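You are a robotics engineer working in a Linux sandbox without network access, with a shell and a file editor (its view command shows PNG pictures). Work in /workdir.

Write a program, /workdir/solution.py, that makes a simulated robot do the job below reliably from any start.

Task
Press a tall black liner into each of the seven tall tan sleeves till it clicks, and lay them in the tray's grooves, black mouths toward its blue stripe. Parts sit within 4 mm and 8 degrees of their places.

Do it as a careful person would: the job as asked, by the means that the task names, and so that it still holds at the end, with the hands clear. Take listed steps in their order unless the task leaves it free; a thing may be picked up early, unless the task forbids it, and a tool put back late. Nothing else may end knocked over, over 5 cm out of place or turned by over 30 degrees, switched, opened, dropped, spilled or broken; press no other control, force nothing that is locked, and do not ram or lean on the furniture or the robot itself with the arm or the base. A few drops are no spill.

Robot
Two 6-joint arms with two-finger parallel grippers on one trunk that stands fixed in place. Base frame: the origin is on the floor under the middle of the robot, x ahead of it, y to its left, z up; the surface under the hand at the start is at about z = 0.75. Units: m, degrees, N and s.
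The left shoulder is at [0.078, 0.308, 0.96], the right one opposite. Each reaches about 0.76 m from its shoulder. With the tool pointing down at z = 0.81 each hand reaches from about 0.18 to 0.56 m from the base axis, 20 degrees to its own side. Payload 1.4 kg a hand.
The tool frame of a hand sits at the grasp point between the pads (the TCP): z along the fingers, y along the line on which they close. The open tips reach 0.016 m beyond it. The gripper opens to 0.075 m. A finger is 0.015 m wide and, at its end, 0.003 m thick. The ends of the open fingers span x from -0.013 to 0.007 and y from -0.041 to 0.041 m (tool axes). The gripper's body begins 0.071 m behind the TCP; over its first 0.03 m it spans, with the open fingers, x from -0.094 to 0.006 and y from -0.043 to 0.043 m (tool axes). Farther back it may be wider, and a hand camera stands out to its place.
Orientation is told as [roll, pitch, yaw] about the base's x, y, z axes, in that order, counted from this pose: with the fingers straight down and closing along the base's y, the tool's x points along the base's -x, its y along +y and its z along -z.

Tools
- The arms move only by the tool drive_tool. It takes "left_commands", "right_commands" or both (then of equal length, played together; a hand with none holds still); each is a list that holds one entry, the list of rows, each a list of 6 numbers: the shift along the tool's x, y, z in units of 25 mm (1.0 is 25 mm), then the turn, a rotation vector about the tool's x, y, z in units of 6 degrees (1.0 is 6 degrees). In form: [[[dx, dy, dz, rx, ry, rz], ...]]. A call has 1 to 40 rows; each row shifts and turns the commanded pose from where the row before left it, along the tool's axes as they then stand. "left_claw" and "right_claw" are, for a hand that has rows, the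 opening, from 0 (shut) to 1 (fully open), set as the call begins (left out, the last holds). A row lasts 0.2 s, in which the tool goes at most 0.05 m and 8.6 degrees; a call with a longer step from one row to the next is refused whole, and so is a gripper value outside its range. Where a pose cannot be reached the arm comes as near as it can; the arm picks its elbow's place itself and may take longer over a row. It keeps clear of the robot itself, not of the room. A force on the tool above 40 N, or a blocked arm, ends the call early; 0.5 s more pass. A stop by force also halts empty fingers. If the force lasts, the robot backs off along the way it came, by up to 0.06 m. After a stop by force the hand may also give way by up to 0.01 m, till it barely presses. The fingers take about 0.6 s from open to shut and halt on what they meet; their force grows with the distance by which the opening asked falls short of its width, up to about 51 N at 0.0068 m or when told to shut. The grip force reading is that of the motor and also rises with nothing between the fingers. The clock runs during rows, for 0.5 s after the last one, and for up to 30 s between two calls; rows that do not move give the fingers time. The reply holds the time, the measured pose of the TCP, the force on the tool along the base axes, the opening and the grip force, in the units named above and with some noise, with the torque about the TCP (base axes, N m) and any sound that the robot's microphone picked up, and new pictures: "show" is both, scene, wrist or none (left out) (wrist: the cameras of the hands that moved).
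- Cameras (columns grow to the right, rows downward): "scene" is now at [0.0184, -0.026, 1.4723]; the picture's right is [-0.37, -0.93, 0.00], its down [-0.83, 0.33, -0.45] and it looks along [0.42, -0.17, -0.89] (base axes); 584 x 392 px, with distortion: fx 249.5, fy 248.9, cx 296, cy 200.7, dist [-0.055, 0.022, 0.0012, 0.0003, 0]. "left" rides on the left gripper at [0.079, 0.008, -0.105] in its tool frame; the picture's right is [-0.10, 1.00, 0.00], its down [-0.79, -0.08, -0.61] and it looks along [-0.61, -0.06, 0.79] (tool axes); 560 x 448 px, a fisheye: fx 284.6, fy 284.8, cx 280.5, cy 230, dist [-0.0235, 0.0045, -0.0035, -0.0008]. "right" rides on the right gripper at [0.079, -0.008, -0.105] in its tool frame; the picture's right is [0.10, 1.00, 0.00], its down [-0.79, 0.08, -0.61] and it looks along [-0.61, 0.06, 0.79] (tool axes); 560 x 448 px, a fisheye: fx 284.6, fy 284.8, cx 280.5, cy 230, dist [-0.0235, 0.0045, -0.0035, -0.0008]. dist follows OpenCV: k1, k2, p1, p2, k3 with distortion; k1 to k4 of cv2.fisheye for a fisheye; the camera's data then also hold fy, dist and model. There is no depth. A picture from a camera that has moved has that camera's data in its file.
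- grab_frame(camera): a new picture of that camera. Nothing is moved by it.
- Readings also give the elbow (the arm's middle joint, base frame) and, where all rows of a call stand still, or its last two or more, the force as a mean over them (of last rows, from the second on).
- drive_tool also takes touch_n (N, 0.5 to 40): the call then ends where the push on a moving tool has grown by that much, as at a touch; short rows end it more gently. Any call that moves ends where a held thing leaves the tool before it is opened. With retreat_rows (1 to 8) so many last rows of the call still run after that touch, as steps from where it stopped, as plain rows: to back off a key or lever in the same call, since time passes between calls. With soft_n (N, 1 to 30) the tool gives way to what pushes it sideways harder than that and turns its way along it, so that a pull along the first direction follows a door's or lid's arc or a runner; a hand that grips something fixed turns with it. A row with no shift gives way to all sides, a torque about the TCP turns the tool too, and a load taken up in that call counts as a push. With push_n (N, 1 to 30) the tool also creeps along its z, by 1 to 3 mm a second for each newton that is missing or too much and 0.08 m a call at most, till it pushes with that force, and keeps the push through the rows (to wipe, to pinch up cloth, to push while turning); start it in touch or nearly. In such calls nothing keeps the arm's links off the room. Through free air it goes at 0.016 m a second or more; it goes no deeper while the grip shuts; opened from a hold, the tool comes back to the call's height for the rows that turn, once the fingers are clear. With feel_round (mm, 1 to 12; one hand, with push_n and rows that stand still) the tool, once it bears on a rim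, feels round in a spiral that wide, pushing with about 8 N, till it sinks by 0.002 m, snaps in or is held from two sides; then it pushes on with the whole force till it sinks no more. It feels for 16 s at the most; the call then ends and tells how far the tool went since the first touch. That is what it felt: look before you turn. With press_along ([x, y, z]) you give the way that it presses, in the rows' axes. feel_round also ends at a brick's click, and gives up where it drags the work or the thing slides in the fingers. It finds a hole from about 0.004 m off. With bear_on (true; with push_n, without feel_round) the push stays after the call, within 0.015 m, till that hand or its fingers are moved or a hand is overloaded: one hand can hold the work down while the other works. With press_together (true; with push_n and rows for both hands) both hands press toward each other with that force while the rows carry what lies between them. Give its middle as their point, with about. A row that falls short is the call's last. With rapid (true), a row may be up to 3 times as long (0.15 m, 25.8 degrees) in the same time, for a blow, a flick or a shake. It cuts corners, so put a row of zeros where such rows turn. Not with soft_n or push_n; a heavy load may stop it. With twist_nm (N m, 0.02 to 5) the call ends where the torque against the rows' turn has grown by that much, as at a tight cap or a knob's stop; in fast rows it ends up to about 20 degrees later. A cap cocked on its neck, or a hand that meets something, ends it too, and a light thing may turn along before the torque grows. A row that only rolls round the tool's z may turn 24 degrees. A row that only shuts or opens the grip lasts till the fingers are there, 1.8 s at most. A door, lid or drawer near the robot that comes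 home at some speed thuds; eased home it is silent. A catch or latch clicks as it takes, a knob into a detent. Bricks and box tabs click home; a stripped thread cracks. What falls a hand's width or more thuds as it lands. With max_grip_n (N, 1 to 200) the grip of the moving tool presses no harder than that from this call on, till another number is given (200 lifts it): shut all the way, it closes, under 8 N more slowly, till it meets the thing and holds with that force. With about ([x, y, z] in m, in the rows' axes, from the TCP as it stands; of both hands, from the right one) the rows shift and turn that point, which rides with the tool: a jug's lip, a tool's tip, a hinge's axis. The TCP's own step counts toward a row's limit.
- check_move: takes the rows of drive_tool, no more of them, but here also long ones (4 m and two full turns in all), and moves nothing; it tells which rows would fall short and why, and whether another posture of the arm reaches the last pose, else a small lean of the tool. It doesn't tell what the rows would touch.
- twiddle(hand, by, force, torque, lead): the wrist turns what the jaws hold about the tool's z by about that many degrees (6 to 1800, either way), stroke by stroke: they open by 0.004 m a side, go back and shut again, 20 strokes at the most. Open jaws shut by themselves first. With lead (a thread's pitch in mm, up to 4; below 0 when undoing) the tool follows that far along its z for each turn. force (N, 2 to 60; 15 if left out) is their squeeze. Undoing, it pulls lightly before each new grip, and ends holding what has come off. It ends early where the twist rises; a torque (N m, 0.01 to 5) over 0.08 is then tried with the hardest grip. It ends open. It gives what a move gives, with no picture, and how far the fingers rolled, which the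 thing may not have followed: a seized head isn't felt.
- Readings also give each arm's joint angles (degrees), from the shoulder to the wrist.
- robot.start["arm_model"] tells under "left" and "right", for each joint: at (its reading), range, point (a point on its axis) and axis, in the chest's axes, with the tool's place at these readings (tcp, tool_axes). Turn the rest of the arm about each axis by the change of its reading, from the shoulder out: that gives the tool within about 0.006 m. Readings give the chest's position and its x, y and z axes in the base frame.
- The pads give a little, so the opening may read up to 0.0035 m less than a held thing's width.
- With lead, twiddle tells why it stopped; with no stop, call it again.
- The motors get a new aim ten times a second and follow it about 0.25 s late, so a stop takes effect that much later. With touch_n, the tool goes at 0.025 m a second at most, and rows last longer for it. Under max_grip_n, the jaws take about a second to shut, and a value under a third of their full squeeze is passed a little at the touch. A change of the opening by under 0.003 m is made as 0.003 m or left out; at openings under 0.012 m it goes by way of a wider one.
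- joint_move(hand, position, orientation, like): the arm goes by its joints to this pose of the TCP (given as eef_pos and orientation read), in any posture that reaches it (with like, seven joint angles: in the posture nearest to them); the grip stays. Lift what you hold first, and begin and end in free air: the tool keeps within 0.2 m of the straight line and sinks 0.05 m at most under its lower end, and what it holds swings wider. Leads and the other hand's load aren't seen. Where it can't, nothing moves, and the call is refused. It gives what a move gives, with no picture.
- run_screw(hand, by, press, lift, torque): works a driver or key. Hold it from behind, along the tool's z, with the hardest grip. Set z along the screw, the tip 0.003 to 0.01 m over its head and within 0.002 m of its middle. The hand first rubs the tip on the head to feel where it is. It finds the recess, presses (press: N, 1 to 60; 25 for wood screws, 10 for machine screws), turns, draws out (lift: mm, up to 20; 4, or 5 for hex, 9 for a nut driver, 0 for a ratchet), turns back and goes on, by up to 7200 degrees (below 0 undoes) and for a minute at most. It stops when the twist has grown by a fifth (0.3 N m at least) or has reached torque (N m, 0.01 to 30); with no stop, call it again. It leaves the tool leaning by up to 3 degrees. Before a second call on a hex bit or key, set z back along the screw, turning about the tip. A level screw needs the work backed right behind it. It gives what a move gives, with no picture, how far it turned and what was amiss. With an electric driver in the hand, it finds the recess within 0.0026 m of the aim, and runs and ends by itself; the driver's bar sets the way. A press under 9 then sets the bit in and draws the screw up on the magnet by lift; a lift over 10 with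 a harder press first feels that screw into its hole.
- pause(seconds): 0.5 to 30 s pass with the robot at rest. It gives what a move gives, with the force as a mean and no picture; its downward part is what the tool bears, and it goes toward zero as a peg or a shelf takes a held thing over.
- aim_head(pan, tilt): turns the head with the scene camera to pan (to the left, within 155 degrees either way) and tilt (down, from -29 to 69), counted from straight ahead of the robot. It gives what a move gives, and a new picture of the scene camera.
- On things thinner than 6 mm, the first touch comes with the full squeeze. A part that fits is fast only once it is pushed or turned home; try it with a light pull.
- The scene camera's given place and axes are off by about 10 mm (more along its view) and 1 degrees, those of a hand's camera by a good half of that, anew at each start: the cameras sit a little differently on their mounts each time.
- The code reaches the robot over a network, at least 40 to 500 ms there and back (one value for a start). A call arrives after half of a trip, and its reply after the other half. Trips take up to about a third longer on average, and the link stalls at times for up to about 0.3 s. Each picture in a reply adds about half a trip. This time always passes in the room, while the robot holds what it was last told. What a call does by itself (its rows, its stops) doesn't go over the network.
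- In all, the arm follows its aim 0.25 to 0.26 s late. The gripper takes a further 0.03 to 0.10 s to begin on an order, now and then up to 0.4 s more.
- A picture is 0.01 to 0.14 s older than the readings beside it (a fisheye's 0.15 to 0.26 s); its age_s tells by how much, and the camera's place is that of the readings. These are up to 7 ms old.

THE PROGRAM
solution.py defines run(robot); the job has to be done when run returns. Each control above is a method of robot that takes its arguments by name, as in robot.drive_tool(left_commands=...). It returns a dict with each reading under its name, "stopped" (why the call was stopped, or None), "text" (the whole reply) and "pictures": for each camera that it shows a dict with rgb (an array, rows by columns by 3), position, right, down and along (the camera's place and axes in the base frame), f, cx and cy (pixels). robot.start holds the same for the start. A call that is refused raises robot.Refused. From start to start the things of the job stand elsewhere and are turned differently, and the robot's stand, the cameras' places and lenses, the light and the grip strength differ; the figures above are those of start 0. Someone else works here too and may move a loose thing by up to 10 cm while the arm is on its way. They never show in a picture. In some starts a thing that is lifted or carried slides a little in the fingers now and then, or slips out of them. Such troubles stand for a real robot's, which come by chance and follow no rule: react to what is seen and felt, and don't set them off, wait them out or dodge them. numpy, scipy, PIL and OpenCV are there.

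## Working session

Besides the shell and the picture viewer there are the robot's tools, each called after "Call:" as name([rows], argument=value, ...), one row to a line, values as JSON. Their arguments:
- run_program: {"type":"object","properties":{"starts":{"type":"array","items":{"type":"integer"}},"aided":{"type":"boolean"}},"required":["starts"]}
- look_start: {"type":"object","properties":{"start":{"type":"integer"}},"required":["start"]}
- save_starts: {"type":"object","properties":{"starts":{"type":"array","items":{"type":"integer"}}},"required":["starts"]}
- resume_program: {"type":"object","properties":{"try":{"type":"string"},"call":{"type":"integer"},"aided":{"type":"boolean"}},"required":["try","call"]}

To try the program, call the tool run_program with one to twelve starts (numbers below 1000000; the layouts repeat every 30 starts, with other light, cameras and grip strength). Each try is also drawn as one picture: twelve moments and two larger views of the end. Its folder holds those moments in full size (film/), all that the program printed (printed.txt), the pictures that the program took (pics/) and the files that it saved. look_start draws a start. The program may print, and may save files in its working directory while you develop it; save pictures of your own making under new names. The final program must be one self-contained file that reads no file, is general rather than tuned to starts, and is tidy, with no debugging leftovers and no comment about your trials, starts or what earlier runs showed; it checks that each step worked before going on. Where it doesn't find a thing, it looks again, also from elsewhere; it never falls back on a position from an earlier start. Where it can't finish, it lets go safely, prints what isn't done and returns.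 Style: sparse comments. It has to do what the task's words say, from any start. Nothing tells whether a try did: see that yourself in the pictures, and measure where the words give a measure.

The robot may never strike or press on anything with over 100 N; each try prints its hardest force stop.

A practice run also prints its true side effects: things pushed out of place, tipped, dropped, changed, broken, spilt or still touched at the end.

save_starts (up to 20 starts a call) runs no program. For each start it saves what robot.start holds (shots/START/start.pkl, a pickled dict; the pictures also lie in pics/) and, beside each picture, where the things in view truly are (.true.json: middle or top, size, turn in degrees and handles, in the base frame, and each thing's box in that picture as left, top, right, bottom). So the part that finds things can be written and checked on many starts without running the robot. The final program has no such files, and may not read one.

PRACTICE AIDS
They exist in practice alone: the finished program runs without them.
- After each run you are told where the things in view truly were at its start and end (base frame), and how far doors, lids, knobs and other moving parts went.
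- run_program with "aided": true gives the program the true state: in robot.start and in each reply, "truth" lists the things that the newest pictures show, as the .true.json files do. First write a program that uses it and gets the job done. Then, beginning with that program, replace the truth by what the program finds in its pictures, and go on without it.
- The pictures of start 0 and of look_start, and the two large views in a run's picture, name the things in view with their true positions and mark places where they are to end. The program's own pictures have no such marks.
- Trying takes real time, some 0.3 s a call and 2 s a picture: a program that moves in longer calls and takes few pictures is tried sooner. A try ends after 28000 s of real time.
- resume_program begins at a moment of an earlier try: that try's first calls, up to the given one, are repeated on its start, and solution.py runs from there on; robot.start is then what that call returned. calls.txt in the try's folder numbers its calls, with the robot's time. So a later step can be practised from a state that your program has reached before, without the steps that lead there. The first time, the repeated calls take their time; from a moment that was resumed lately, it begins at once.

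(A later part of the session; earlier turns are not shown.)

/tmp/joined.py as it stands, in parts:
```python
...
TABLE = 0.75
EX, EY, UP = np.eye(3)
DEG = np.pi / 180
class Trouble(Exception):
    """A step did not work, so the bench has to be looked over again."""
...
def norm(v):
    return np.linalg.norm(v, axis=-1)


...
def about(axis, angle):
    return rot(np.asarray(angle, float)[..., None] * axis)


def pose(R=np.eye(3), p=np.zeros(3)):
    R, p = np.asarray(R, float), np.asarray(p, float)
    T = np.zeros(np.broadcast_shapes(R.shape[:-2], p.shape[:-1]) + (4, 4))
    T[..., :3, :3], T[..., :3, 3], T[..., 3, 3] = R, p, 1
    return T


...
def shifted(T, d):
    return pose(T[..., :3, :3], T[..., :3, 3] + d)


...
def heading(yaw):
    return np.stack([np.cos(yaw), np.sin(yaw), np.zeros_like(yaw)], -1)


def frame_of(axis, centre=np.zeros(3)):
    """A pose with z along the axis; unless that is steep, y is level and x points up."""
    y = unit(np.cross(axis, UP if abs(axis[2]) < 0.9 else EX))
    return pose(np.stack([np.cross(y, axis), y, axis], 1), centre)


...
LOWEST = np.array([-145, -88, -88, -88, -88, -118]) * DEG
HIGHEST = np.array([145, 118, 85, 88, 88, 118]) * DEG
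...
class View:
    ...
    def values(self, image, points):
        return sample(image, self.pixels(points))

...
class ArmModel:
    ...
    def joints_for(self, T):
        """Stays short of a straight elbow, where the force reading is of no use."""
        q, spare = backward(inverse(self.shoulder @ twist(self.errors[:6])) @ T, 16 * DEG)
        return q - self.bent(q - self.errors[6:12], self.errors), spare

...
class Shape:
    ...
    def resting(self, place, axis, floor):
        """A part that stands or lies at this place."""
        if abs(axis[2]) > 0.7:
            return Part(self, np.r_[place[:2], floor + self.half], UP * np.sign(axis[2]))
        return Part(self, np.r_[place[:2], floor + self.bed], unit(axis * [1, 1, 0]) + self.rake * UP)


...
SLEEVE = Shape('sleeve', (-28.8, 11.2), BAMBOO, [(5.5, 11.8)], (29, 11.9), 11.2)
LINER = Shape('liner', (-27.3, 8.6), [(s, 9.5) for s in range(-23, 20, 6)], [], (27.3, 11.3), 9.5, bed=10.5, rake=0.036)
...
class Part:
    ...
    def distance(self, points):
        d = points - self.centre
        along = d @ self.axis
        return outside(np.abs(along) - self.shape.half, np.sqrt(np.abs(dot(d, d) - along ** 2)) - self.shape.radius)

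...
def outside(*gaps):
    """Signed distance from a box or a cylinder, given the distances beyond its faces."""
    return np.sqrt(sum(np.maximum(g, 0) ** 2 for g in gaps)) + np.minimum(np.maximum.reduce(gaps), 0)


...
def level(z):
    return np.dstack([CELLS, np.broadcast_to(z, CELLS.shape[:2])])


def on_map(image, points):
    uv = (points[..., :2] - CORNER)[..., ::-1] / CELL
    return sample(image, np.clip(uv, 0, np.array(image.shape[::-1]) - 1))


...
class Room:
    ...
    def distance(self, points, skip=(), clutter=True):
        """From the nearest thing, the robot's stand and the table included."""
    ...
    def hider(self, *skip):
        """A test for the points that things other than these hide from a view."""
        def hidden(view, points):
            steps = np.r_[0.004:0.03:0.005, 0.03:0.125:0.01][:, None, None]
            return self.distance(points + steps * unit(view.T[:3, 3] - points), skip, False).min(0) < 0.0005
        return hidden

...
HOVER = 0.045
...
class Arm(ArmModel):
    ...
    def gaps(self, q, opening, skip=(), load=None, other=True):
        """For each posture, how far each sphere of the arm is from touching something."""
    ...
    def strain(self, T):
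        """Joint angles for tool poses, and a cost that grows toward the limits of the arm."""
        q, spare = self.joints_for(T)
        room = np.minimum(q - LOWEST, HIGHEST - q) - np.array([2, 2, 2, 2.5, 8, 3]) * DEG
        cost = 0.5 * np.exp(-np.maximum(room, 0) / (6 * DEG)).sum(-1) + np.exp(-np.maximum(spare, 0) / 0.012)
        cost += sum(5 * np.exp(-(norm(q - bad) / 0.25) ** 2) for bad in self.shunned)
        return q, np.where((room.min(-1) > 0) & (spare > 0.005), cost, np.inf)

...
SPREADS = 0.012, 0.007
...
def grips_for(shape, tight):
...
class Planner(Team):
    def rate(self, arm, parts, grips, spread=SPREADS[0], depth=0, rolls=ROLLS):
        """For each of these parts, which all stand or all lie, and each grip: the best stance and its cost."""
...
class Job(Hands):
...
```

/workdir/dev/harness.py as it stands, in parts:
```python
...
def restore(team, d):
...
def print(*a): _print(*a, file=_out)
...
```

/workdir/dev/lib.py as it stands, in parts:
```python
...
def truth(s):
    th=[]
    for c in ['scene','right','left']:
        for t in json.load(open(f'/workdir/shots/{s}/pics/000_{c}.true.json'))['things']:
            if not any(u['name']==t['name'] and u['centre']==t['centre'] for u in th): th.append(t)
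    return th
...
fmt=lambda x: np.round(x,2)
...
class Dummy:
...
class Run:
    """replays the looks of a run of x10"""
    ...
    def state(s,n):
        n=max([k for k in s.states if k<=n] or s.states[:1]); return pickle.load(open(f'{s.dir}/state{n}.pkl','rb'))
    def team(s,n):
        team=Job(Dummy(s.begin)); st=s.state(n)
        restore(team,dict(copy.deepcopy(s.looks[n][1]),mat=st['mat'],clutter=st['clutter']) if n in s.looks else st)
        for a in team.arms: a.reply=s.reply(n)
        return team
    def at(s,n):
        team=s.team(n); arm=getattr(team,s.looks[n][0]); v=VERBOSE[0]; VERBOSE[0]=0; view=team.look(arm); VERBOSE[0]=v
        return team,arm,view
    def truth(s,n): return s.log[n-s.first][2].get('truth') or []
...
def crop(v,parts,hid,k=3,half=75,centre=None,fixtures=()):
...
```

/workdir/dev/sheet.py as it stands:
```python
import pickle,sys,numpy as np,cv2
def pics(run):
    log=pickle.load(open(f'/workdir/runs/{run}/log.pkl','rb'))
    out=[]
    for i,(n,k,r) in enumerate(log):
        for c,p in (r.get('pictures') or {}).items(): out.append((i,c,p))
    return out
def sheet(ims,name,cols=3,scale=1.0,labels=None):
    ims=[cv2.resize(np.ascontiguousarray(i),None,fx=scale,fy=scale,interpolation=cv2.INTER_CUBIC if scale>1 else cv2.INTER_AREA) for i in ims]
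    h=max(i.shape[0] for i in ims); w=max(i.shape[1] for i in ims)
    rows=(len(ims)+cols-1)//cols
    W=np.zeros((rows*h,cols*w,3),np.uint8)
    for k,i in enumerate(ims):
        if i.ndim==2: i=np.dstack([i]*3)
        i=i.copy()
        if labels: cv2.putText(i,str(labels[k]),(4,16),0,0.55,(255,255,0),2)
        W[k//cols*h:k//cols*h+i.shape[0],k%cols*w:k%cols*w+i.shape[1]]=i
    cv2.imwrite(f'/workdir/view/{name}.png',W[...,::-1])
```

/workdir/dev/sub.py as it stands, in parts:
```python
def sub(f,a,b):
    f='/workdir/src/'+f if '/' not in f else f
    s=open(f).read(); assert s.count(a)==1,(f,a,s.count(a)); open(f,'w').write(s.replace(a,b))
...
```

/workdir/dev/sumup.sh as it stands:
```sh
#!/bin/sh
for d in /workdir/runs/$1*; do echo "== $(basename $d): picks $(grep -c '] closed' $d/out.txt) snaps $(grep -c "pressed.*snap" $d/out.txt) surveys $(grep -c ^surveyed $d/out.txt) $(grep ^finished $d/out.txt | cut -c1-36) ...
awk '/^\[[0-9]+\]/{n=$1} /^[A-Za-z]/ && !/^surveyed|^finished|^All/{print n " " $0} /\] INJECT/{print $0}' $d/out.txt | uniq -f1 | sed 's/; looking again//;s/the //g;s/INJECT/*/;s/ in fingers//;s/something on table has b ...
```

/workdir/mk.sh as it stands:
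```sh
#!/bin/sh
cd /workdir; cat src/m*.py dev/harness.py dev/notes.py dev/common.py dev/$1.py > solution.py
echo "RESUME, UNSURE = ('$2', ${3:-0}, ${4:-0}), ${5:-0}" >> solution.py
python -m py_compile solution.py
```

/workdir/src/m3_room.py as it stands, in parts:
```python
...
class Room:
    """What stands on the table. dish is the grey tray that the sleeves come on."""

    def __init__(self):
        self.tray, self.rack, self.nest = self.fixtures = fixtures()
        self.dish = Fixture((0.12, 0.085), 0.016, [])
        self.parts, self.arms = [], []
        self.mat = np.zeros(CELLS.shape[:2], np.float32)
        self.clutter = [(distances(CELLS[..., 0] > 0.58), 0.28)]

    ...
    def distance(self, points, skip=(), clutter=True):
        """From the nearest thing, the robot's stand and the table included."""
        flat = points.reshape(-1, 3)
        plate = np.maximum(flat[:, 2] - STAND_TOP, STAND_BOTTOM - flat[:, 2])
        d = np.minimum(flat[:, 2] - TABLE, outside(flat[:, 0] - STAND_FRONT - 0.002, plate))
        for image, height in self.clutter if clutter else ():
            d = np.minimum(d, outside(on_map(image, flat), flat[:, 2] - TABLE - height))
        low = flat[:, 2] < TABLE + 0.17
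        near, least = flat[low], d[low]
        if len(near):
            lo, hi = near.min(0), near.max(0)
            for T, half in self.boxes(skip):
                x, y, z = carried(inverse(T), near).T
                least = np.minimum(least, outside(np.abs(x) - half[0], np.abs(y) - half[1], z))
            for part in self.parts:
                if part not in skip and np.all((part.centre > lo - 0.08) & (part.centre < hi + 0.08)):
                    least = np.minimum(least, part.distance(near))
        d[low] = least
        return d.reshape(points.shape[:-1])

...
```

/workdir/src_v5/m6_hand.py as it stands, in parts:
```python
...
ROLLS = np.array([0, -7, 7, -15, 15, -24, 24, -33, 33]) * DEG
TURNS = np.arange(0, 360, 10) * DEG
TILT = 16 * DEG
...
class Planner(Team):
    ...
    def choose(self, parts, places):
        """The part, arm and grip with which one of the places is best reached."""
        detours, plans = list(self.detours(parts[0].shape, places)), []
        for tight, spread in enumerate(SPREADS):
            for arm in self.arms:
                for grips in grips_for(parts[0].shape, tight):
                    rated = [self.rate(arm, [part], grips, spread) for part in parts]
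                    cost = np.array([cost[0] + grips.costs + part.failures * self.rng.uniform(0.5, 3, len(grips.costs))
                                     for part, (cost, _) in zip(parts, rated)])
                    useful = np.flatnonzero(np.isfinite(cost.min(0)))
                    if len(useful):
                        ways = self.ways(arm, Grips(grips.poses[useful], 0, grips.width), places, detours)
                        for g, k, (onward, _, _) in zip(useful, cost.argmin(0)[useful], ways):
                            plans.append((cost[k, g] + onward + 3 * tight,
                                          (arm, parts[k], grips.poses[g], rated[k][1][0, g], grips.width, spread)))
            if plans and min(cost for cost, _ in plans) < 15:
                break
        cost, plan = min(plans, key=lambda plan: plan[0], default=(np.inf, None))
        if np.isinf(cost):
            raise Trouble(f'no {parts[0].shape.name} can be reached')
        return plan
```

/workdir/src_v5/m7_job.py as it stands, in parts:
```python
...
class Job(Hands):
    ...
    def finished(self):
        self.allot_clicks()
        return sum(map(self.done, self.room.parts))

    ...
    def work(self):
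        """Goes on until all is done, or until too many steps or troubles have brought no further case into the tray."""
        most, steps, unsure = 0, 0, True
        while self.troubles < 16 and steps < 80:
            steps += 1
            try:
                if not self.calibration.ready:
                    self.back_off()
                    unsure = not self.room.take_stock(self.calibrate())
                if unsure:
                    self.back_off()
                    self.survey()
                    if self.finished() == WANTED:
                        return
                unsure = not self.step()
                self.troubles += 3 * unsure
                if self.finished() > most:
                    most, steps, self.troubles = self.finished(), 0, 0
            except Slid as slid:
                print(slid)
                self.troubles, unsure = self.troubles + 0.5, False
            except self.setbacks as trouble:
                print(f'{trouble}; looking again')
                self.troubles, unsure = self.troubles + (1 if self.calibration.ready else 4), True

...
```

Call:
run_program(starts=[9093,9010,8077,9079,9115], aided=true)

```text
start 9093: the program ran to its end; ended at 1886 s after 791 calls; force stops 0; side effects: none; picture: runs/052_start9093/film.png
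truly, at the start (base frame, m): striped grooved tray middle [0.335, -0.14, 0.756], turned -90.0 degrees; tall tan sleeve middle [0.545, 0.114, 0.783], turned -87.0 degrees; tall tan sleeve middle [0.551, 0.06, 0.783], turned -87.0 degrees; tall tan sleeve middle [0.55, 0.006, 0.783], turned -87.0 degrees; tall tan sleeve middle [0.556, -0.048, 0.783], turned -87.0 degrees; tall tan sleeve middle [0.478, -0.051, 0.783], turned -87.0 degrees; tall tan sleeve middle [0.474, 0.092, 0.766], turned -78.0 degrees; tall tan sleeve middle [0.478, 0.028, 0.766], turned -93.0 degrees; tall black liner middle [0.281, -0.441, 0.761], turned 24.0 degrees; tall black liner middle [0.372, -0.408, 0.761], turned -26.0 degrees; tall black liner middle [0.657, -0.303, 0.761], turned -40.0 degrees; tall black liner middle [0.414, -0.245, 0.761], turned -114.0 degrees; tall black liner middle [0.562, -0.185, 0.761], turned 13.0 degrees; tall black liner middle [0.594, -0.405, 0.761], turned -78.0 degrees; tall black liner middle [0.249, -0.191, 0.76], turned 134.0 degrees; liner rack middle [0.49, -0.325, 0.758], turned -90.0 degrees
truly, at the end (base frame, m): striped grooved tray middle [0.334, -0.138, 0.756], turned -90.0 degrees; tall tan sleeve middle [0.335, -0.006, 0.766], turned 90.0 degrees; tall tan sleeve middle [0.335, -0.05, 0.766], turned 90.0 degrees; tall tan sleeve middle [0.334, -0.225, 0.766], turned 90.0 degrees; tall tan sleeve middle [0.334, -0.138, 0.766], turned 90.0 degrees; tall tan sleeve middle [0.334, -0.182, 0.766], turned 90.0 degrees; tall tan sleeve middle [0.335, -0.269, 0.766], turned -90.0 degrees; tall tan sleeve middle [0.334, -0.094, 0.766], turned 90.0 degrees; tall black liner middle [0.33, -0.094, 0.766], turned 90.0 degrees; tall black liner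 middle [0.329, -0.138, 0.766], turned 90.0 degrees; tall black liner middle [0.33, -0.269, 0.766], turned -90.0 degrees; tall black liner middle [0.331, -0.006, 0.766], turned 90.0 degrees; tall black liner middle [0.33, -0.182, 0.766], turned 90.0 degrees; tall black liner middle [0.329, -0.225, 0.766], turned 90.0 degrees; tall black liner middle [0.33, -0.05, 0.766], turned 90.0 degrees; green hose plug middle [0.285, -0.574, 0.756], turned -178.0 degrees

start 9010: the program ran to its end; ended at 1590 s after 651 calls; force stops 0; side effects: none; picture: runs/052_start9010/film.png
truly, at the start (base frame, m): striped grooved tray middle [0.341, 0.05, 0.756], turned -85.0 degrees; tall tan sleeve middle [0.566, 0.245, 0.783], turned -83.0 degrees; tall tan sleeve middle [0.576, 0.191, 0.783], turned -83.0 degrees; tall tan sleeve middle [0.578, 0.137, 0.783], turned -83.0 degrees; tall tan sleeve middle [0.588, 0.084, 0.783], turned -83.0 degrees; tall tan sleeve middle [0.51, 0.076, 0.783], turned -83.0 degrees; tall tan sleeve middle [0.497, 0.219, 0.766], turned -74.0 degrees; tall tan sleeve middle [0.505, 0.155, 0.766], turned -89.0 degrees; tall black liner middle [0.656, -0.095, 0.761], turned -79.0 degrees; tall black liner middle [0.441, -0.228, 0.761], turned 132.0 degrees; tall black liner middle [0.554, -0.381, 0.761], turned -13.0 degrees; tall black liner middle [0.625, -0.016, 0.761], turned 36.0 degrees; tall black liner middle [0.639, -0.181, 0.761], turned 63.0 degrees; tall black liner middle [0.649, -0.295, 0.761], turned -101.0 degrees; tall black liner middle [0.417, -0.334, 0.761], turned -132.0 degrees; green hose plug middle [0.335, -0.474, 0.756], turned -178.0 degrees
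truly, at the end (base frame, m): striped grooved tray middle [0.342, 0.051, 0.756], turned -86.0 degrees; tall tan sleeve middle [0.345, 0.008, 0.766], turned -86.0 degrees; tall tan sleeve middle [0.349, -0.037, 0.766], turned -86.0 degrees; tall tan sleeve middle [0.342, 0.051, 0.766], turned 94.0 degrees; tall tan sleeve middle [0.352, -0.081, 0.766], turned 94.0 degrees; tall tan sleeve middle [0.338, 0.095, 0.766], turned -86.0 degrees; tall tan sleeve middle [0.335, 0.139, 0.766], turned -87.0 degrees; tall black liner middle [0.333, 0.094, 0.766], turned -86.0 degrees; tall black liner middle [0.344, -0.037, 0.766], turned 94.0 degrees; tall black liner middle [0.347, -0.081, 0.766], turned -86.0 degrees; tall black liner middle [0.341, 0.007, 0.766], turned -86.0 degrees; tall black liner middle [0.331, 0.138, 0.766], turned -86.0 degrees; tall black liner middle [0.338, 0.05, 0.766], turned -86.0 degrees; green hose plug middle [0.335, -0.474, 0.756], turned -178.0 degrees; black hose plug middle [0.438, -0.474, 0.756], turned -178.0 degrees; yellow hose plug middle [0.528, -0.509, 0.756], turned -178.0 degrees

start 8077: the program ran to its end; ended at 2251 s after 884 calls; force stops 0; side effects: none; picture: runs/052_start8077/film.png
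truly, at the start (base frame, m): striped grooved tray middle [0.203, -0.029, 0.756], turned -83.0 degrees; tall tan sleeve middle [0.435, 0.263, 0.783], turned -88.0 degrees; tall tan sleeve middle [0.44, 0.21, 0.783], turned -88.0 degrees; tall tan sleeve middle [0.437, 0.155, 0.783], turned -88.0 degrees; tall tan sleeve middle [0.441, 0.102, 0.783], turned -88.0 degrees; tall tan sleeve middle [0.363, 0.1, 0.783], turned -88.0 degrees; tall tan sleeve middle [0.364, 0.244, 0.766], turned -79.0 degrees; tall tan sleeve middle [0.365, 0.18, 0.766], turned -94.0 degrees; tall black liner middle [0.297, -0.256, 0.761], turned -92.0 degrees; tall black liner middle [0.421, -0.019, 0.761], turned -100.0 degrees; tall black liner middle [0.312, -0.013, 0.761], turned -167.0 degrees; tall black liner middle [0.457, -0.099, 0.761], turned 96.0 degrees; tall black liner middle [0.488, -0.041, 0.761], turned -38.0 degrees; tall black liner middle [0.518, -0.124, 0.761], turned -156.0 degrees; tall black liner middle [0.434, -0.363, 0.761], turned -25.0 degrees; liner rack middle [0.39, -0.175, 0.758], turned -90.0 degrees
truly, at the end (base frame, m): striped grooved tray middle [0.2, -0.021, 0.756], turned -83.0 degrees; tall tan sleeve middle [0.211, -0.108, 0.766], turned 97.0 degrees; tall tan sleeve middle [0.199, -0.021, 0.766], turned -83.0 degrees; tall tan sleeve middle [0.217, -0.151, 0.766], turned -83.0 degrees; tall tan sleeve middle [0.206, -0.065, 0.766], turned 97.0 degrees; tall tan sleeve middle [0.183, 0.11, 0.766], turned 97.0 degrees; tall tan sleeve middle [0.196, 0.023, 0.766], turned -83.0 degrees; tall tan sleeve middle [0.189, 0.067, 0.766], turned 97.0 degrees; tall black liner middle [0.195, -0.022, 0.766], turned 97.0 degrees; tall black liner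 middle [0.191, 0.023, 0.766], turned -83.0 degrees; tall black liner middle [0.201, -0.065, 0.766], turned -83.0 degrees; tall black liner middle [0.212, -0.152, 0.766], turned 97.0 degrees; tall black liner middle [0.185, 0.066, 0.766], turned -83.0 degrees; tall black liner middle [0.207, -0.109, 0.766], turned 97.0 degrees; black hose plug middle [0.288, -0.424, 0.756], turned -178.0 degrees; green hose plug middle [0.185, -0.424, 0.756], turned -178.0 degrees

start 9079: the program ran to its end; ended at 1978 s after 760 calls; force stops 0; side effects: none; picture: runs/052_start9079/film.png
truly, at the start (base frame, m): striped grooved tray middle [0.358, 0.086, 0.756], turned -89.0 degrees; tall tan sleeve middle [0.594, 0.238, 0.783], turned -88.0 degrees; tall tan sleeve middle [0.599, 0.184, 0.783], turned -88.0 degrees; tall tan sleeve middle [0.597, 0.13, 0.783], turned -88.0 degrees; tall tan sleeve middle [0.602, 0.076, 0.783], turned -88.0 degrees; tall tan sleeve middle [0.524, 0.074, 0.783], turned -88.0 degrees; tall tan sleeve middle [0.523, 0.217, 0.766], turned -79.0 degrees; tall tan sleeve middle [0.525, 0.153, 0.766], turned -94.0 degrees; tall black liner middle [0.657, -0.155, 0.761], turned 103.0 degrees; tall black liner middle [0.443, -0.256, 0.761], turned -113.0 degrees; tall black liner middle [0.452, -0.058, 0.761], turned -65.0 degrees; tall black liner middle [0.648, -0.364, 0.761], turned 177.0 degrees; tall black liner middle [0.383, -0.26, 0.761], turned -98.0 degrees; tall black liner middle [0.683, -0.246, 0.761], turned -116.0 degrees; tall black liner middle [0.347, -0.162, 0.761], turned -107.0 degrees; green hose plug middle [0.335, -0.474, 0.756], turned -178.0 degrees
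truly, at the end (base frame, m): striped grooved tray middle [0.358, 0.084, 0.756], turned -89.0 degrees; tall tan sleeve middle [0.364, -0.047, 0.766], turned -89.0 degrees; tall tan sleeve middle [0.359, 0.085, 0.766], turned 91.0 degrees; tall tan sleeve middle [0.359, 0.041, 0.766], turned 91.0 degrees; tall tan sleeve middle [0.357, 0.128, 0.766], turned 91.0 degrees; tall tan sleeve middle [0.357, 0.172, 0.766], turned 91.0 degrees; tall tan sleeve middle [0.705, -0.105, 0.762], turned 156.0 degrees; tall tan sleeve middle [0.36, -0.004, 0.766], turned -89.0 degrees; tall black liner middle [0.657, -0.155, 0.761], turned 103.0 degrees; tall black liner middle [0.355, -0.004, 0.766], turned -89.0 degrees; tall black liner middle [0.353, 0.172, 0.766], turned -89.0 degrees; tall black liner middle [0.355, 0.041, 0.766], turned -89.0 degrees; tall black liner middle [0.359, -0.047, 0.766], turned 91.0 degrees; tall black liner middle [0.352, 0.128, 0.766], turned 91.0 degrees; tall black liner middle [0.354, 0.085, 0.766], turned -89.0 degrees; green hose plug middle [0.335, -0.474, 0.756], turned -178.0 degrees

start 9115: the program ran to its end; ended at 2261 s after 831 calls; force stops 0; side effects: none; picture: runs/052_start9115/film.png
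truly, at the start (base frame, m): striped grooved tray middle [0.285, 0.141, 0.756], turned -91.0 degrees; tall tan sleeve middle [0.527, 0.323, 0.783], turned -99.0 degrees; tall tan sleeve middle [0.522, 0.27, 0.783], turned -99.0 degrees; tall tan sleeve middle [0.509, 0.217, 0.783], turned -99.0 degrees; tall tan sleeve middle [0.504, 0.163, 0.783], turned -99.0 degrees; tall tan sleeve middle [0.427, 0.177, 0.783], turned -99.0 degrees; tall tan sleeve middle [0.454, 0.318, 0.766], turned -90.0 degrees; tall tan sleeve middle [0.443, 0.254, 0.766], turned -105.0 degrees; tall black liner middle [0.583, 0.042, 0.761], turned 125.0 degrees; tall black liner middle [0.349, -0.07, 0.761], turned 16.0 degrees; tall black liner middle [0.292, -0.201, 0.761], turned -119.0 degrees; tall black liner middle [0.419, -0.137, 0.761], turned -87.0 degrees; tall black liner middle [0.444, -0.313, 0.761], turned -95.0 degrees; tall black liner middle [0.595, -0.125, 0.761], turned -78.0 degrees; tall black liner middle [0.527, 0.014, 0.761], turned 81.0 degrees; grey sleeve tray middle [0.469, 0.251, 0.758], turned -99.0 degrees
truly, at the end (base frame, m): striped grooved tray middle [0.283, 0.145, 0.756], turned -91.0 degrees; tall tan sleeve middle [0.282, 0.057, 0.766], turned -91.0 degrees; tall tan sleeve middle [0.283, 0.1, 0.766], turned 89.0 degrees; tall tan sleeve middle [0.286, 0.19, 0.766], turned -91.0 degrees; tall tan sleeve middle [0.282, 0.013, 0.766], turned 89.0 degrees; tall tan sleeve middle [0.288, 0.277, 0.766], turned 89.0 degrees; tall tan sleeve middle [0.48, 0.06, 0.787], turned 129.0 degrees; tall tan sleeve middle [0.287, 0.233, 0.766], turned -91.0 degrees; tall black liner middle [0.633, 0.076, 0.778], turned 144.0 degrees; green hose plug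 middle [0.285, -0.374, 0.756], turned -178.0 degrees; black hose plug middle [0.388, -0.374, 0.756], turned -178.0 degrees; yellow hose plug middle [0.478, -0.409, 0.756], turned -178.0 degrees; blue hose plug middle [0.432, -0.529, 0.756], turned -178.0 degrees; grey sleeve tray middle [0.469, 0.251, 0.758], turned -99.0 degrees
```

```bash
cd /workdir && sh dev/sumup.sh 052 | cut -c1-1100; for s in 9079 9115; do echo == $s; grep -n "INJECT drop" -A7 runs/052_start$s/out.txt | grep "INJECT\|truth" | cut -c1-140 | tail -8; done
```

```text
== 052_start8077: picks 36 snaps 7 surveys 6 finished 7 calls 884 clock 2251.2 cp
[31] * drop sleeve;[31] sleeve slipped out of left hand;[58] * drop sleeve;[141] * slide sleeve 7 -8;[143] sleeve slid;[181] liner slid;[315] * slide case -5 -3;[317] case slid;[326] * move case [-66 -36 0 ];[327] case ABSENT;[368] * move sleeve [-75 9 4 ];[371] sleeve ABSENT;[434] liner ABSENT;[779] * shift dish [-91 -14 -8 ];[807] * shift dish [-72 40 -6 ];[867] * shift dish [11 -22 4 ];[875] case did not stay where it was put;
== 052_start9010: picks 27 snaps 7 surveys 3 finished 7 calls 651 clock 1589.9 cp
[35] * drop sleeve;[129] * drop liner;[129] liner slipped out of right hand;[404] * slide case -9 3;[406] case slid;[406] * slide case -4 0;[409] case slid;[426] * slide case 5 0;[427] case slid;[452] * move sleeve [71 31 0 ];[453] sleeve ABSENT;
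== 052_start9079: picks 30 snaps 6 surveys 17 finished 6 calls 760 clock 1978.2 cp
[41] * move liner [2 10 0 ];[50] * slide liner -6 0;[123] * slide liner 9 -2;[124] liner slid;[128] liner could not be set down flat;[147] * drop liner;[147] liner slipped out of left hand;[225] * move sleeve [11 3 1 ];[371] liner slid;[473] * slide liner -9 0;[475] liner slid;[569] * shift dish [-11 -14 -8 ];[610] * move sleeve [-37 66 1 ];[611] sleeve ABSENT;[645] * drop sleeve;[645] sleeve slipped out of right hand;[655] no sleeve can be reached;[759] Not done: only 6 of 7 sleeves have a liner and lie in ;
== 052_start9093: picks 29 snaps 7 surveys 12 finished 7 calls 791 clock 1885.9 cp
[232] * slide sleeve 6 7;[243] * drop sleeve;[254] sleeve slid;[259] right hand SHORT;[298] * shift rack [-7 26 -0 ];[300] MOVED;[313] right hand SHORT;[352] * drop sleeve;[352] sleeve slipped out of right hand;[454] * shift tray [-1 65 -5 ];[455] MOVED;[473] * move sleeve [-93 -27 -0 ];[474] sleeve ABSENT;[510] * move liner [-76 -51 -0 ];[511] liner ABSENT;
== 052_start9115: picks 32 snaps 6 surveys 18 finished 6 calls 831 clock 2260.6 cp
[45] * drop liner;[45] liner slipped out of left hand;[199] MOVED;[227] * drop case;[227] case slipped out of right hand;[301] * slide liner -6 0;[512] * slide liner 5 10;[513] liner slid;[565] * slide case -6 0;[709] no liner can be reached;[830] Not done: only 6 of 7 sleeves have a liner and lie in ;
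== 9079
135:[147] INJECT drop liner at [0.3748, 0.318, 0.8433]
680:[645] INJECT drop sleeve at [0.5299, -0.0377, 0.8576]
== 9115
36:[45] INJECT drop liner at [0.4723, 0.0526, 0.89]
220:[227] INJECT drop case at [0.3103, -0.233, 0.8167]
```

```bash
cd /workdir/dev && cat > v1.py <<'E'
from lib import *
ims=[]
for name,shape in (('052_start9079',SLEEVE),('052_start9115',LINER)):
    R=Run(name); n=R.states[-1]; team=Job(Dummy(R.begin)); restore(team,R.state(n)); room=team.room
    for a in team.arms: a.reply=R.log[n][2]
    p=[p for p in room.parts if p.shape is shape][0]; print(name,p.centre,p.axis,[on_map(im,p.centre[None])*1e3 for im,h in room.clutter])
    for label,cl in (('as is',room.clutter),('no clutter',[])):
        keep,room.clutter=room.clutter,cl
        print(label,[[int(np.isfinite(team.rate(a,[p],g,s)[0]).sum()) for t,s in enumerate(SPREADS) for g in grips_for(shape,t)] for a in team.arms]); room.clutter=keep
    best=min([k for k in R.looks if k>n-60],key=lambda k:norm(np.array(R.log[k][2][R.looks[k][0]+'_eef_pos'])-p.centre)); t,arm,v=R.at(best)
    ims.append(crop(v,[p],room.hider(p),k=3,half=70))
    im=np.zeros((240,460,3),np.uint8); im[room.mat>0]=(40,90,160); im[room.clutter[1][0]<0]=(200,200,0); im[room.clutter[0][0]<0]=(255,0,0); im[p.distance(level(p.centre[2]))<0]=255
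    ims.append(cv2.resize(im[100:,180:320][::-1,::-1],(420,420),interpolation=cv2.INTER_NEAREST))
cv2.imwrite('/workdir/view/a.png',cv2.resize(np.hstack(ims),None,fx=.75,fy=.75)[...,::-1])
E
OMP_NUM_THREADS=1 python v1.py
```

```text
052_start9079 [ 0.7  -0.12  0.76] [ 0.42  0.91 -0.  ] [array([23.81], dtype=float32), array([37.95], dtype=float32)]
as is [[0, 0, 0, 0], [0, 0, 0, 0]]
no clutter [[0, 0, 0, 0], [0, 0, 0, 0]]
052_start9115 [0.63 0.08 0.78] [ 0.48 -0.18  0.86] [array([7.12], dtype=float32), array([13.64], dtype=float32)]
as is [[0, 0, 0, 0], [0, 0, 0, 0]]
no clutter [[0, 0, 1, 0], [1, 0, 3, 0]]
```

View /workdir/view/a.png

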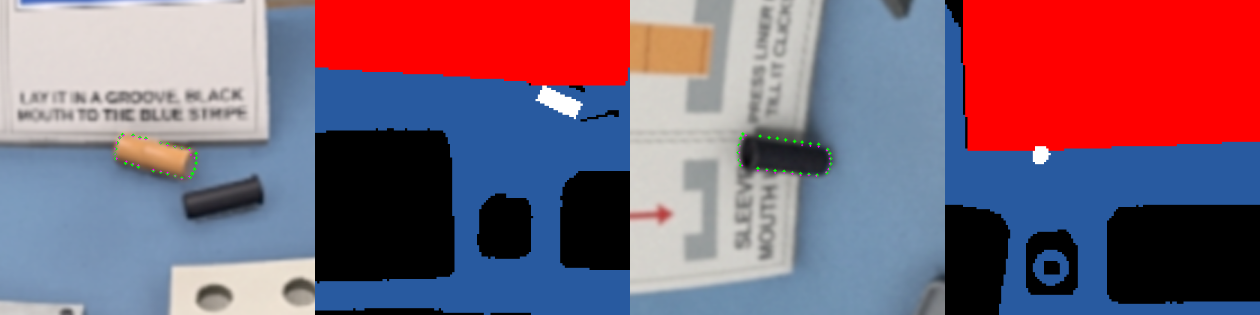

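```bash
cd /workdir && rm -rf src_v6 && cp -r src src_v6 && cd dev && cat > _e.py <<'E'
from sub import *
sub('m3_room.py','''    """What stands on the table. dish is the grey tray that the sleeves come on."""''','''    """What stands on the table. dish is the grey tray that the sleeves come on; lean is the slope at which the
    clutter is taken to recede, as the poster does."""''')
sub('m3_room.py',"        self.parts, self.arms = [], []\n","        self.parts, self.arms, self.lean = [], [], 0\n")
sub('m3_room.py',"""            d = np.minimum(d, outside(on_map(image, flat), flat[:, 2] - TABLE - height))
""","""            foot = flat - self.lean * (flat[:, 2:] - TABLE) * EX
            d = np.minimum(d, outside(on_map(image, foot), flat[:, 2] - TABLE - height))
""")
sub('m6_hand.py',"TURNS = np.arange","STEEP_ROLLS = np.r_[ROLLS, np.array([-42, 42, -50, 50, -58, 58, -66, 66]) * DEG]\nTURNS = np.arange")
sub('m6_hand.py','''        """The part, arm and grip with which one of the places is best reached."""
        detours, plans = list(self.detours(parts[0].shape, places)), []
''','''        """The part, arm and grip with which one of the places is best reached. If there is none, the next
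        choice may go nearer to the poster and come in flatter."""
        detours, plans = list(self.detours(parts[0].shape, places)), []
        rolls = STEEP_ROLLS if self.room.lean else ROLLS
''')
sub('m6_hand.py',"rated = [self.rate(arm, [part], grips, spread) for part in parts]","rated = [self.rate(arm, [part], grips, spread, rolls=rolls) for part in parts]")
sub('m6_hand.py',"""        if np.isinf(cost):
            raise Trouble(f'no {parts[0].shape.name} can be reached')""","""        if np.isinf(cost):
            self.room.lean = 0.45
            raise Trouble(f'no {parts[0].shape.name} can be reached')""")
sub('m7_job.py',"most, steps, self.troubles = self.finished(), 0, 0","most, steps, self.troubles, self.room.lean = self.finished(), 0, 0, 0")
E
python _e.py && cat > v2.py <<'E'
from lib import *
for name,shape,first in (('052_start9079',SLEEVE,655),('052_start9115',LINER,709)):
  R=Run(name)
  for n in [k for k in R.states if k>=first][:5]:
    team=Job(Dummy(R.begin)); restore(team,R.state(n)); room=team.room; room.lean=.45
    for a in team.arms: a.reply=R.log[n][2]
    p=[p for p in room.parts if p.shape is shape][0]
    print(name,n,p.centre*1e3,p.axis,[[round(float(team.rate(a,[p],g,s,rolls=STEEP_ROLLS)[0].min()),1) for t,s in enumerate(SPREADS) for g in grips_for(shape,t)] for a in team.arms])
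import json
for s in (0,7,9079,9115):
    for t in truth(s):
        if 'leaflet' in t['name'] or 'poster' in t['name'] or 'sign' in t['name'] or 'card' in t['name']: print(s,t['name'],t['centre'],t.get('size'),t['tilt'],t['yaw'])
E
OMP_NUM_THREADS=1 python v2.py
```

```text
052_start9079 655 [ 701.69 -116.6   761.54] [0.4  0.92 0.01] [[inf, inf, inf, inf], [inf, inf, inf, inf]]
052_start9079 663 [ 705.28 -116.51  759.39] [0.39 0.92 0.05] [[inf, inf, inf, inf], [inf, inf, inf, inf]]
052_start9079 671 [ 702.97 -116.99  761.46] [ 0.44  0.9  -0.  ] [[inf, inf, inf, inf], [inf, inf, inf, inf]]
052_start9079 679 [ 701.51 -117.86  761.7 ] [ 0.44  0.9  -0.  ] [[inf, inf, inf, inf], [inf, inf, inf, inf]]
052_start9079 687 [ 702.84 -116.47  761.47] [ 0.44  0.9  -0.  ] [[inf, inf, inf, inf], [inf, inf, inf, inf]]
052_start9115 709 [632.    81.22 776.99] [ 0.43 -0.18  0.88] [[inf, inf, 1.0, inf], [1.5, inf, 0.6, inf]]
052_start9115 718 [631.65  80.89 777.77] [ 0.46 -0.17  0.87] [[inf, inf, 1.0, inf], [1.1, inf, 0.5, inf]]
052_start9115 726 [632.49  80.86 777.64] [ 0.46 -0.17  0.87] [[inf, inf, 1.0, inf], [1.3, inf, 0.5, inf]]
052_start9115 734 [631.05  80.81 778.28] [ 0.45 -0.17  0.88] [[inf, inf, 0.9, inf], [1.1, inf, 0.5, inf]]
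052_start9115 742 [631.82  80.97 777.96] [ 0.42 -0.16  0.89] [[inf, inf, 1.0, inf], [1.4, inf, 0.5, inf]]
```

```bash
cd /workdir/dev && cat > v3.py <<'E'
from lib import *
R=Run('052_start9079'); n=655
team=Job(Dummy(R.begin)); restore(team,R.state(n)); room=team.room; room.lean=.45
for a in team.arms: a.reply=R.log[n][2]
p=[p for p in room.parts if p.shape is SLEEVE][0]; arm=team.right; g=grips_for(SLEEVE,1)[1]
print(LOWEST/DEG,HIGHEST/DEG)
for G in g.poses:
  for r in (33,42,50,58,66,-33,-42,-50,-58,-66):
    T=frame_of(p.axis,p.centre)@pose(about(UP,r*DEG))@G
    if T[0,2]<0: continue
    q,spare=arm.joints_for(T); gp=arm.gaps(q,g.width+.007,(p,),other=False)
    print(r,q/DEG,round(spare*1e3),fmt(arm.strain(T)[1]),fmt(arm.strain(shifted(T,HOVER*UP))[1]),round(gp.min()*1e3,1),gp.argmin(),len(gp))
for t in R.truth(n)+R.truth(n-3):
    if t['centre'][0]>.68: print(t['name'],t['centre'],t.get('size'),t['tilt'],t['yaw'])
E
OMP_NUM_THREADS=1 python v3.py
```

```text
[-145.  -88.  -88.  -88.  -88. -118.] [145. 118.  85.  88.  88. 118.]
-33 [  25.63   82.66  -60.54   41.49  -23.36 -134.45] 0 inf inf -5.8 114 232
-42 [  27.07   78.49  -45.58   23.88  -30.14 -136.38] 19 inf inf -9.5 157 232
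-50 [  28.14   77.33  -36.28    9.02  -35.92 -139.32] 31 inf inf -25.4 157 232
-58 [  28.96   78.67  -31.06   -5.29  -41.23 -143.67] 40 inf inf -40.8 157 232
-66 [  29.52   82.09  -29.14  -19.73  -45.81 -149.71] 43 inf inf -55.2 157 232
-33 [ 20.29  77.74 -60.54  44.34 -21.17  40.26] -52 inf inf -0.2 8 232
-42 [ 22.06  79.22 -60.54  35.66 -27.54  38.7 ] -24 inf inf -10.6 12 232
-50 [ 23.61  81.18 -60.54  26.84 -33.13  36.32] -1 inf inf -9.2 0 232
-58 [ 25.08  76.14 -44.72   8.51 -38.45  32.76] 20 0.19 0.21 -17.6 0 232
-66 [ 26.43  73.95 -33.18  -9.43 -43.29  27.74] 36 0.05 0.04 -33.2 0 232
tall tan sleeve [0.705, -0.105, 0.762] [0.023, 0.023, 0.058] 90 156.0
tall tan sleeve [0.705, -0.105, 0.762] [0.023, 0.023, 0.058] 90 156.0
```

```bash
cd /workdir/dev && cat > v4.py <<'E'
from lib import *
rng=np.random.default_rng(0)
for name in ('052_start9079','052_start9115','052_start8077','052_start9093','051_start9028','051_start9006'):
    R=Run(name); n=R.states[-1]; team=Job(Dummy(R.begin)); restore(team,R.state(n)); room=team.room
    for a in team.arms: a.reply=R.log[n][2]
    room.parts=[]; res=[]; xs=[]
    while len(res)<24:
        y=rng.uniform(-.3,.3); x=np.arange(.5,.8,.002); d=on_map(room.clutter[0][0],np.c_[x,0*x+y,0*x])
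        if d.min()>-.01 or x[np.argmax(d<0)]>.745: continue
        shape=(SLEEVE,LINER)[len(res)%2]; yaw=rng.normal(0,.35); x=x[np.argmax(d<0)]-.008-.028*abs(np.sin(yaw))-rng.uniform(0,.006)
        p=shape.resting(np.array([x,y,0]),heading(np.pi/2*rng.choice([-1,1])+yaw),TABLE); room.parts=[p]; row=[]; xs.append(x)
        for lean,rolls in ((0,ROLLS),(.45,ROLLS),(.45,STEEP_ROLLS)):
            room.lean=lean; row.append(any(np.isfinite(team.rate(a,[p],g,s,rolls=rolls)[0]).any() for a in team.arms for t,s in enumerate(SPREADS) for g in grips_for(shape,t)))
        res.append(row)
    print(name,round(np.median(xs),3),np.mean(res,0))
E
OMP_NUM_THREADS=1 timeout 560 python v4.py
```

```text
052_start9079 0.716 [0.17 0.21 0.29]
052_start9115 0.622 [0.75 1.   1.  ]
052_start8077 0.558 [0.54 0.96 0.96]
052_start9093 0.607 [0.21 0.83 0.83]
051_start9028 0.601 [0.75 1.   1.  ]
051_start9006 0.715 [0.25 0.29 0.42]
```

```bash
cd /workdir/dev && cat > v5.py <<'E'
from lib import *
for name in ('052_start9079','052_start9115','052_start8077','052_start9093','051_start9028','051_start9006','043_start7029'):
    R=Run(name); th={}
    for n,k,r in R.log:
        for t in r.get('truth') or []:
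            if 'leaflet' in t['name'] and abs(t['centre'][1])<.35: th[t['name']]=t
    st=R.state(R.states[-1])
    for t in th.values():
        x=np.arange(.5,.84,.002); d=on_map(st['clutter'][0][0],np.c_[x,0*x+t['centre'][1],0*x])
        print(name,t['name'],t['centre'],t.get('size'),t['yaw'],t.get('foot_top_z'),'foot in map',round(x[np.argmax(d<0)],3))
E
OMP_NUM_THREADS=1 python v5.py
```

```text
052_start9079 tall case leaflet [0.828, 0.012, 0.885] [0.42, 0.193, 0.269] -93.0 [0.75, 1.019] foot in map 0.738
052_start9115 tall case leaflet [0.734, -0.035, 0.885] [0.42, 0.193, 0.269] -88.0 [0.75, 1.019] foot in map 0.644
052_start8077 tall case leaflet [0.677, -0.035, 0.885] [0.42, 0.193, 0.269] -86.0 [0.75, 1.019] foot in map 0.578
052_start9093 tall case leaflet [0.721, -0.03, 0.885] [0.42, 0.193, 0.269] -86.0 [0.75, 1.019] foot in map 0.63
051_start9028 tall case leaflet [0.703, -0.132, 0.885] [0.42, 0.193, 0.269] -90.0 [0.75, 1.019] foot in map 0.62
051_start9006 tall case leaflet [0.827, 0.048, 0.885] [0.42, 0.193, 0.269] -94.0 [0.75, 1.019] foot in map 0.732
043_start7029 tall case leaflet [0.774, -0.058, 0.885] [0.42, 0.193, 0.269] -99.0 [0.75, 1.019] foot in map 0.672
```

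```bash
cd /workdir && sed -i 's/self.room.lean = 0.45/self.room.lean = 0.4/' src/m6_hand.py && ./mk.sh x10 052_start9115 709 9115 0 && echo ok
```

```text
ok
```

Call:
resume_program(try="052_start9115", call=709, aided=true)

```text
start 9115: the program ran to its end; ended at 2037 s after 109 calls; force stops 0; side effects: none; picture: runs/053_start9115/film.png
truly, at the start (base frame, m): striped grooved tray middle [0.285, 0.141, 0.756], turned -91.0 degrees; tall tan sleeve middle [0.527, 0.323, 0.783], turned -99.0 degrees; tall tan sleeve middle [0.522, 0.27, 0.783], turned -99.0 degrees; tall tan sleeve middle [0.509, 0.217, 0.783], turned -99.0 degrees; tall tan sleeve middle [0.504, 0.163, 0.783], turned -99.0 degrees; tall tan sleeve middle [0.427, 0.177, 0.783], turned -99.0 degrees; tall tan sleeve middle [0.454, 0.318, 0.766], turned -90.0 degrees; tall tan sleeve middle [0.443, 0.254, 0.766], turned -105.0 degrees; tall black liner middle [0.583, 0.042, 0.761], turned 125.0 degrees; tall black liner middle [0.349, -0.07, 0.761], turned 16.0 degrees; tall black liner middle [0.292, -0.201, 0.761], turned -119.0 degrees; tall black liner middle [0.419, -0.137, 0.761], turned -87.0 degrees; tall black liner middle [0.444, -0.313, 0.761], turned -95.0 degrees; tall black liner middle [0.595, -0.125, 0.761], turned -78.0 degrees; tall black liner middle [0.527, 0.014, 0.761], turned 81.0 degrees; grey sleeve tray middle [0.469, 0.251, 0.758], turned -99.0 degrees
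truly, at the end (base frame, m): striped grooved tray middle [0.283, 0.145, 0.756], turned -91.0 degrees; tall tan sleeve middle [0.282, 0.057, 0.766], turned -91.0 degrees; tall tan sleeve middle [0.283, 0.101, 0.766], turned 89.0 degrees; tall tan sleeve middle [0.286, 0.19, 0.766], turned -91.0 degrees; tall tan sleeve middle [0.282, 0.013, 0.766], turned 89.0 degrees; tall tan sleeve middle [0.288, 0.277, 0.766], turned 89.0 degrees; tall tan sleeve middle [0.283, 0.145, 0.766], turned -91.0 degrees; tall tan sleeve middle [0.287, 0.233, 0.766], turned -91.0 degrees; tall black liner middle [0.277, 0.057, 0.766], turned -91.0 degrees; tall black liner middle [0.279, 0.145, 0.766], turned -91.0 degrees; tall black liner middle [0.283, 0.277, 0.766], turned -91.0 degrees; tall black liner middle [0.278, 0.101, 0.766], turned 89.0 degrees; tall black liner middle [0.282, 0.19, 0.766], turned -91.0 degrees; tall black liner middle [0.282, 0.233, 0.766], turned -91.0 degrees; green hose plug middle [0.285, -0.374, 0.756], turned -178.0 degrees; black hose plug middle [0.388, -0.374, 0.756], turned -178.0 degrees
```

```bash
cd /workdir && sh dev/sumup.sh 053 | cut -c1-400; grep "eaflet" runs/053*/out.txt; ./mk.sh x12 none 0 0 0 && echo ok
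```

```text
== 053_start9115: picks 4 snaps 1 surveys 3 finished 7 calls 818 clock 2036.5 cp
[718] no liner can be reached;
      truth eaflet [0.736, -0.035, 0.885] tilt 0 yaw -89.0
ok
```

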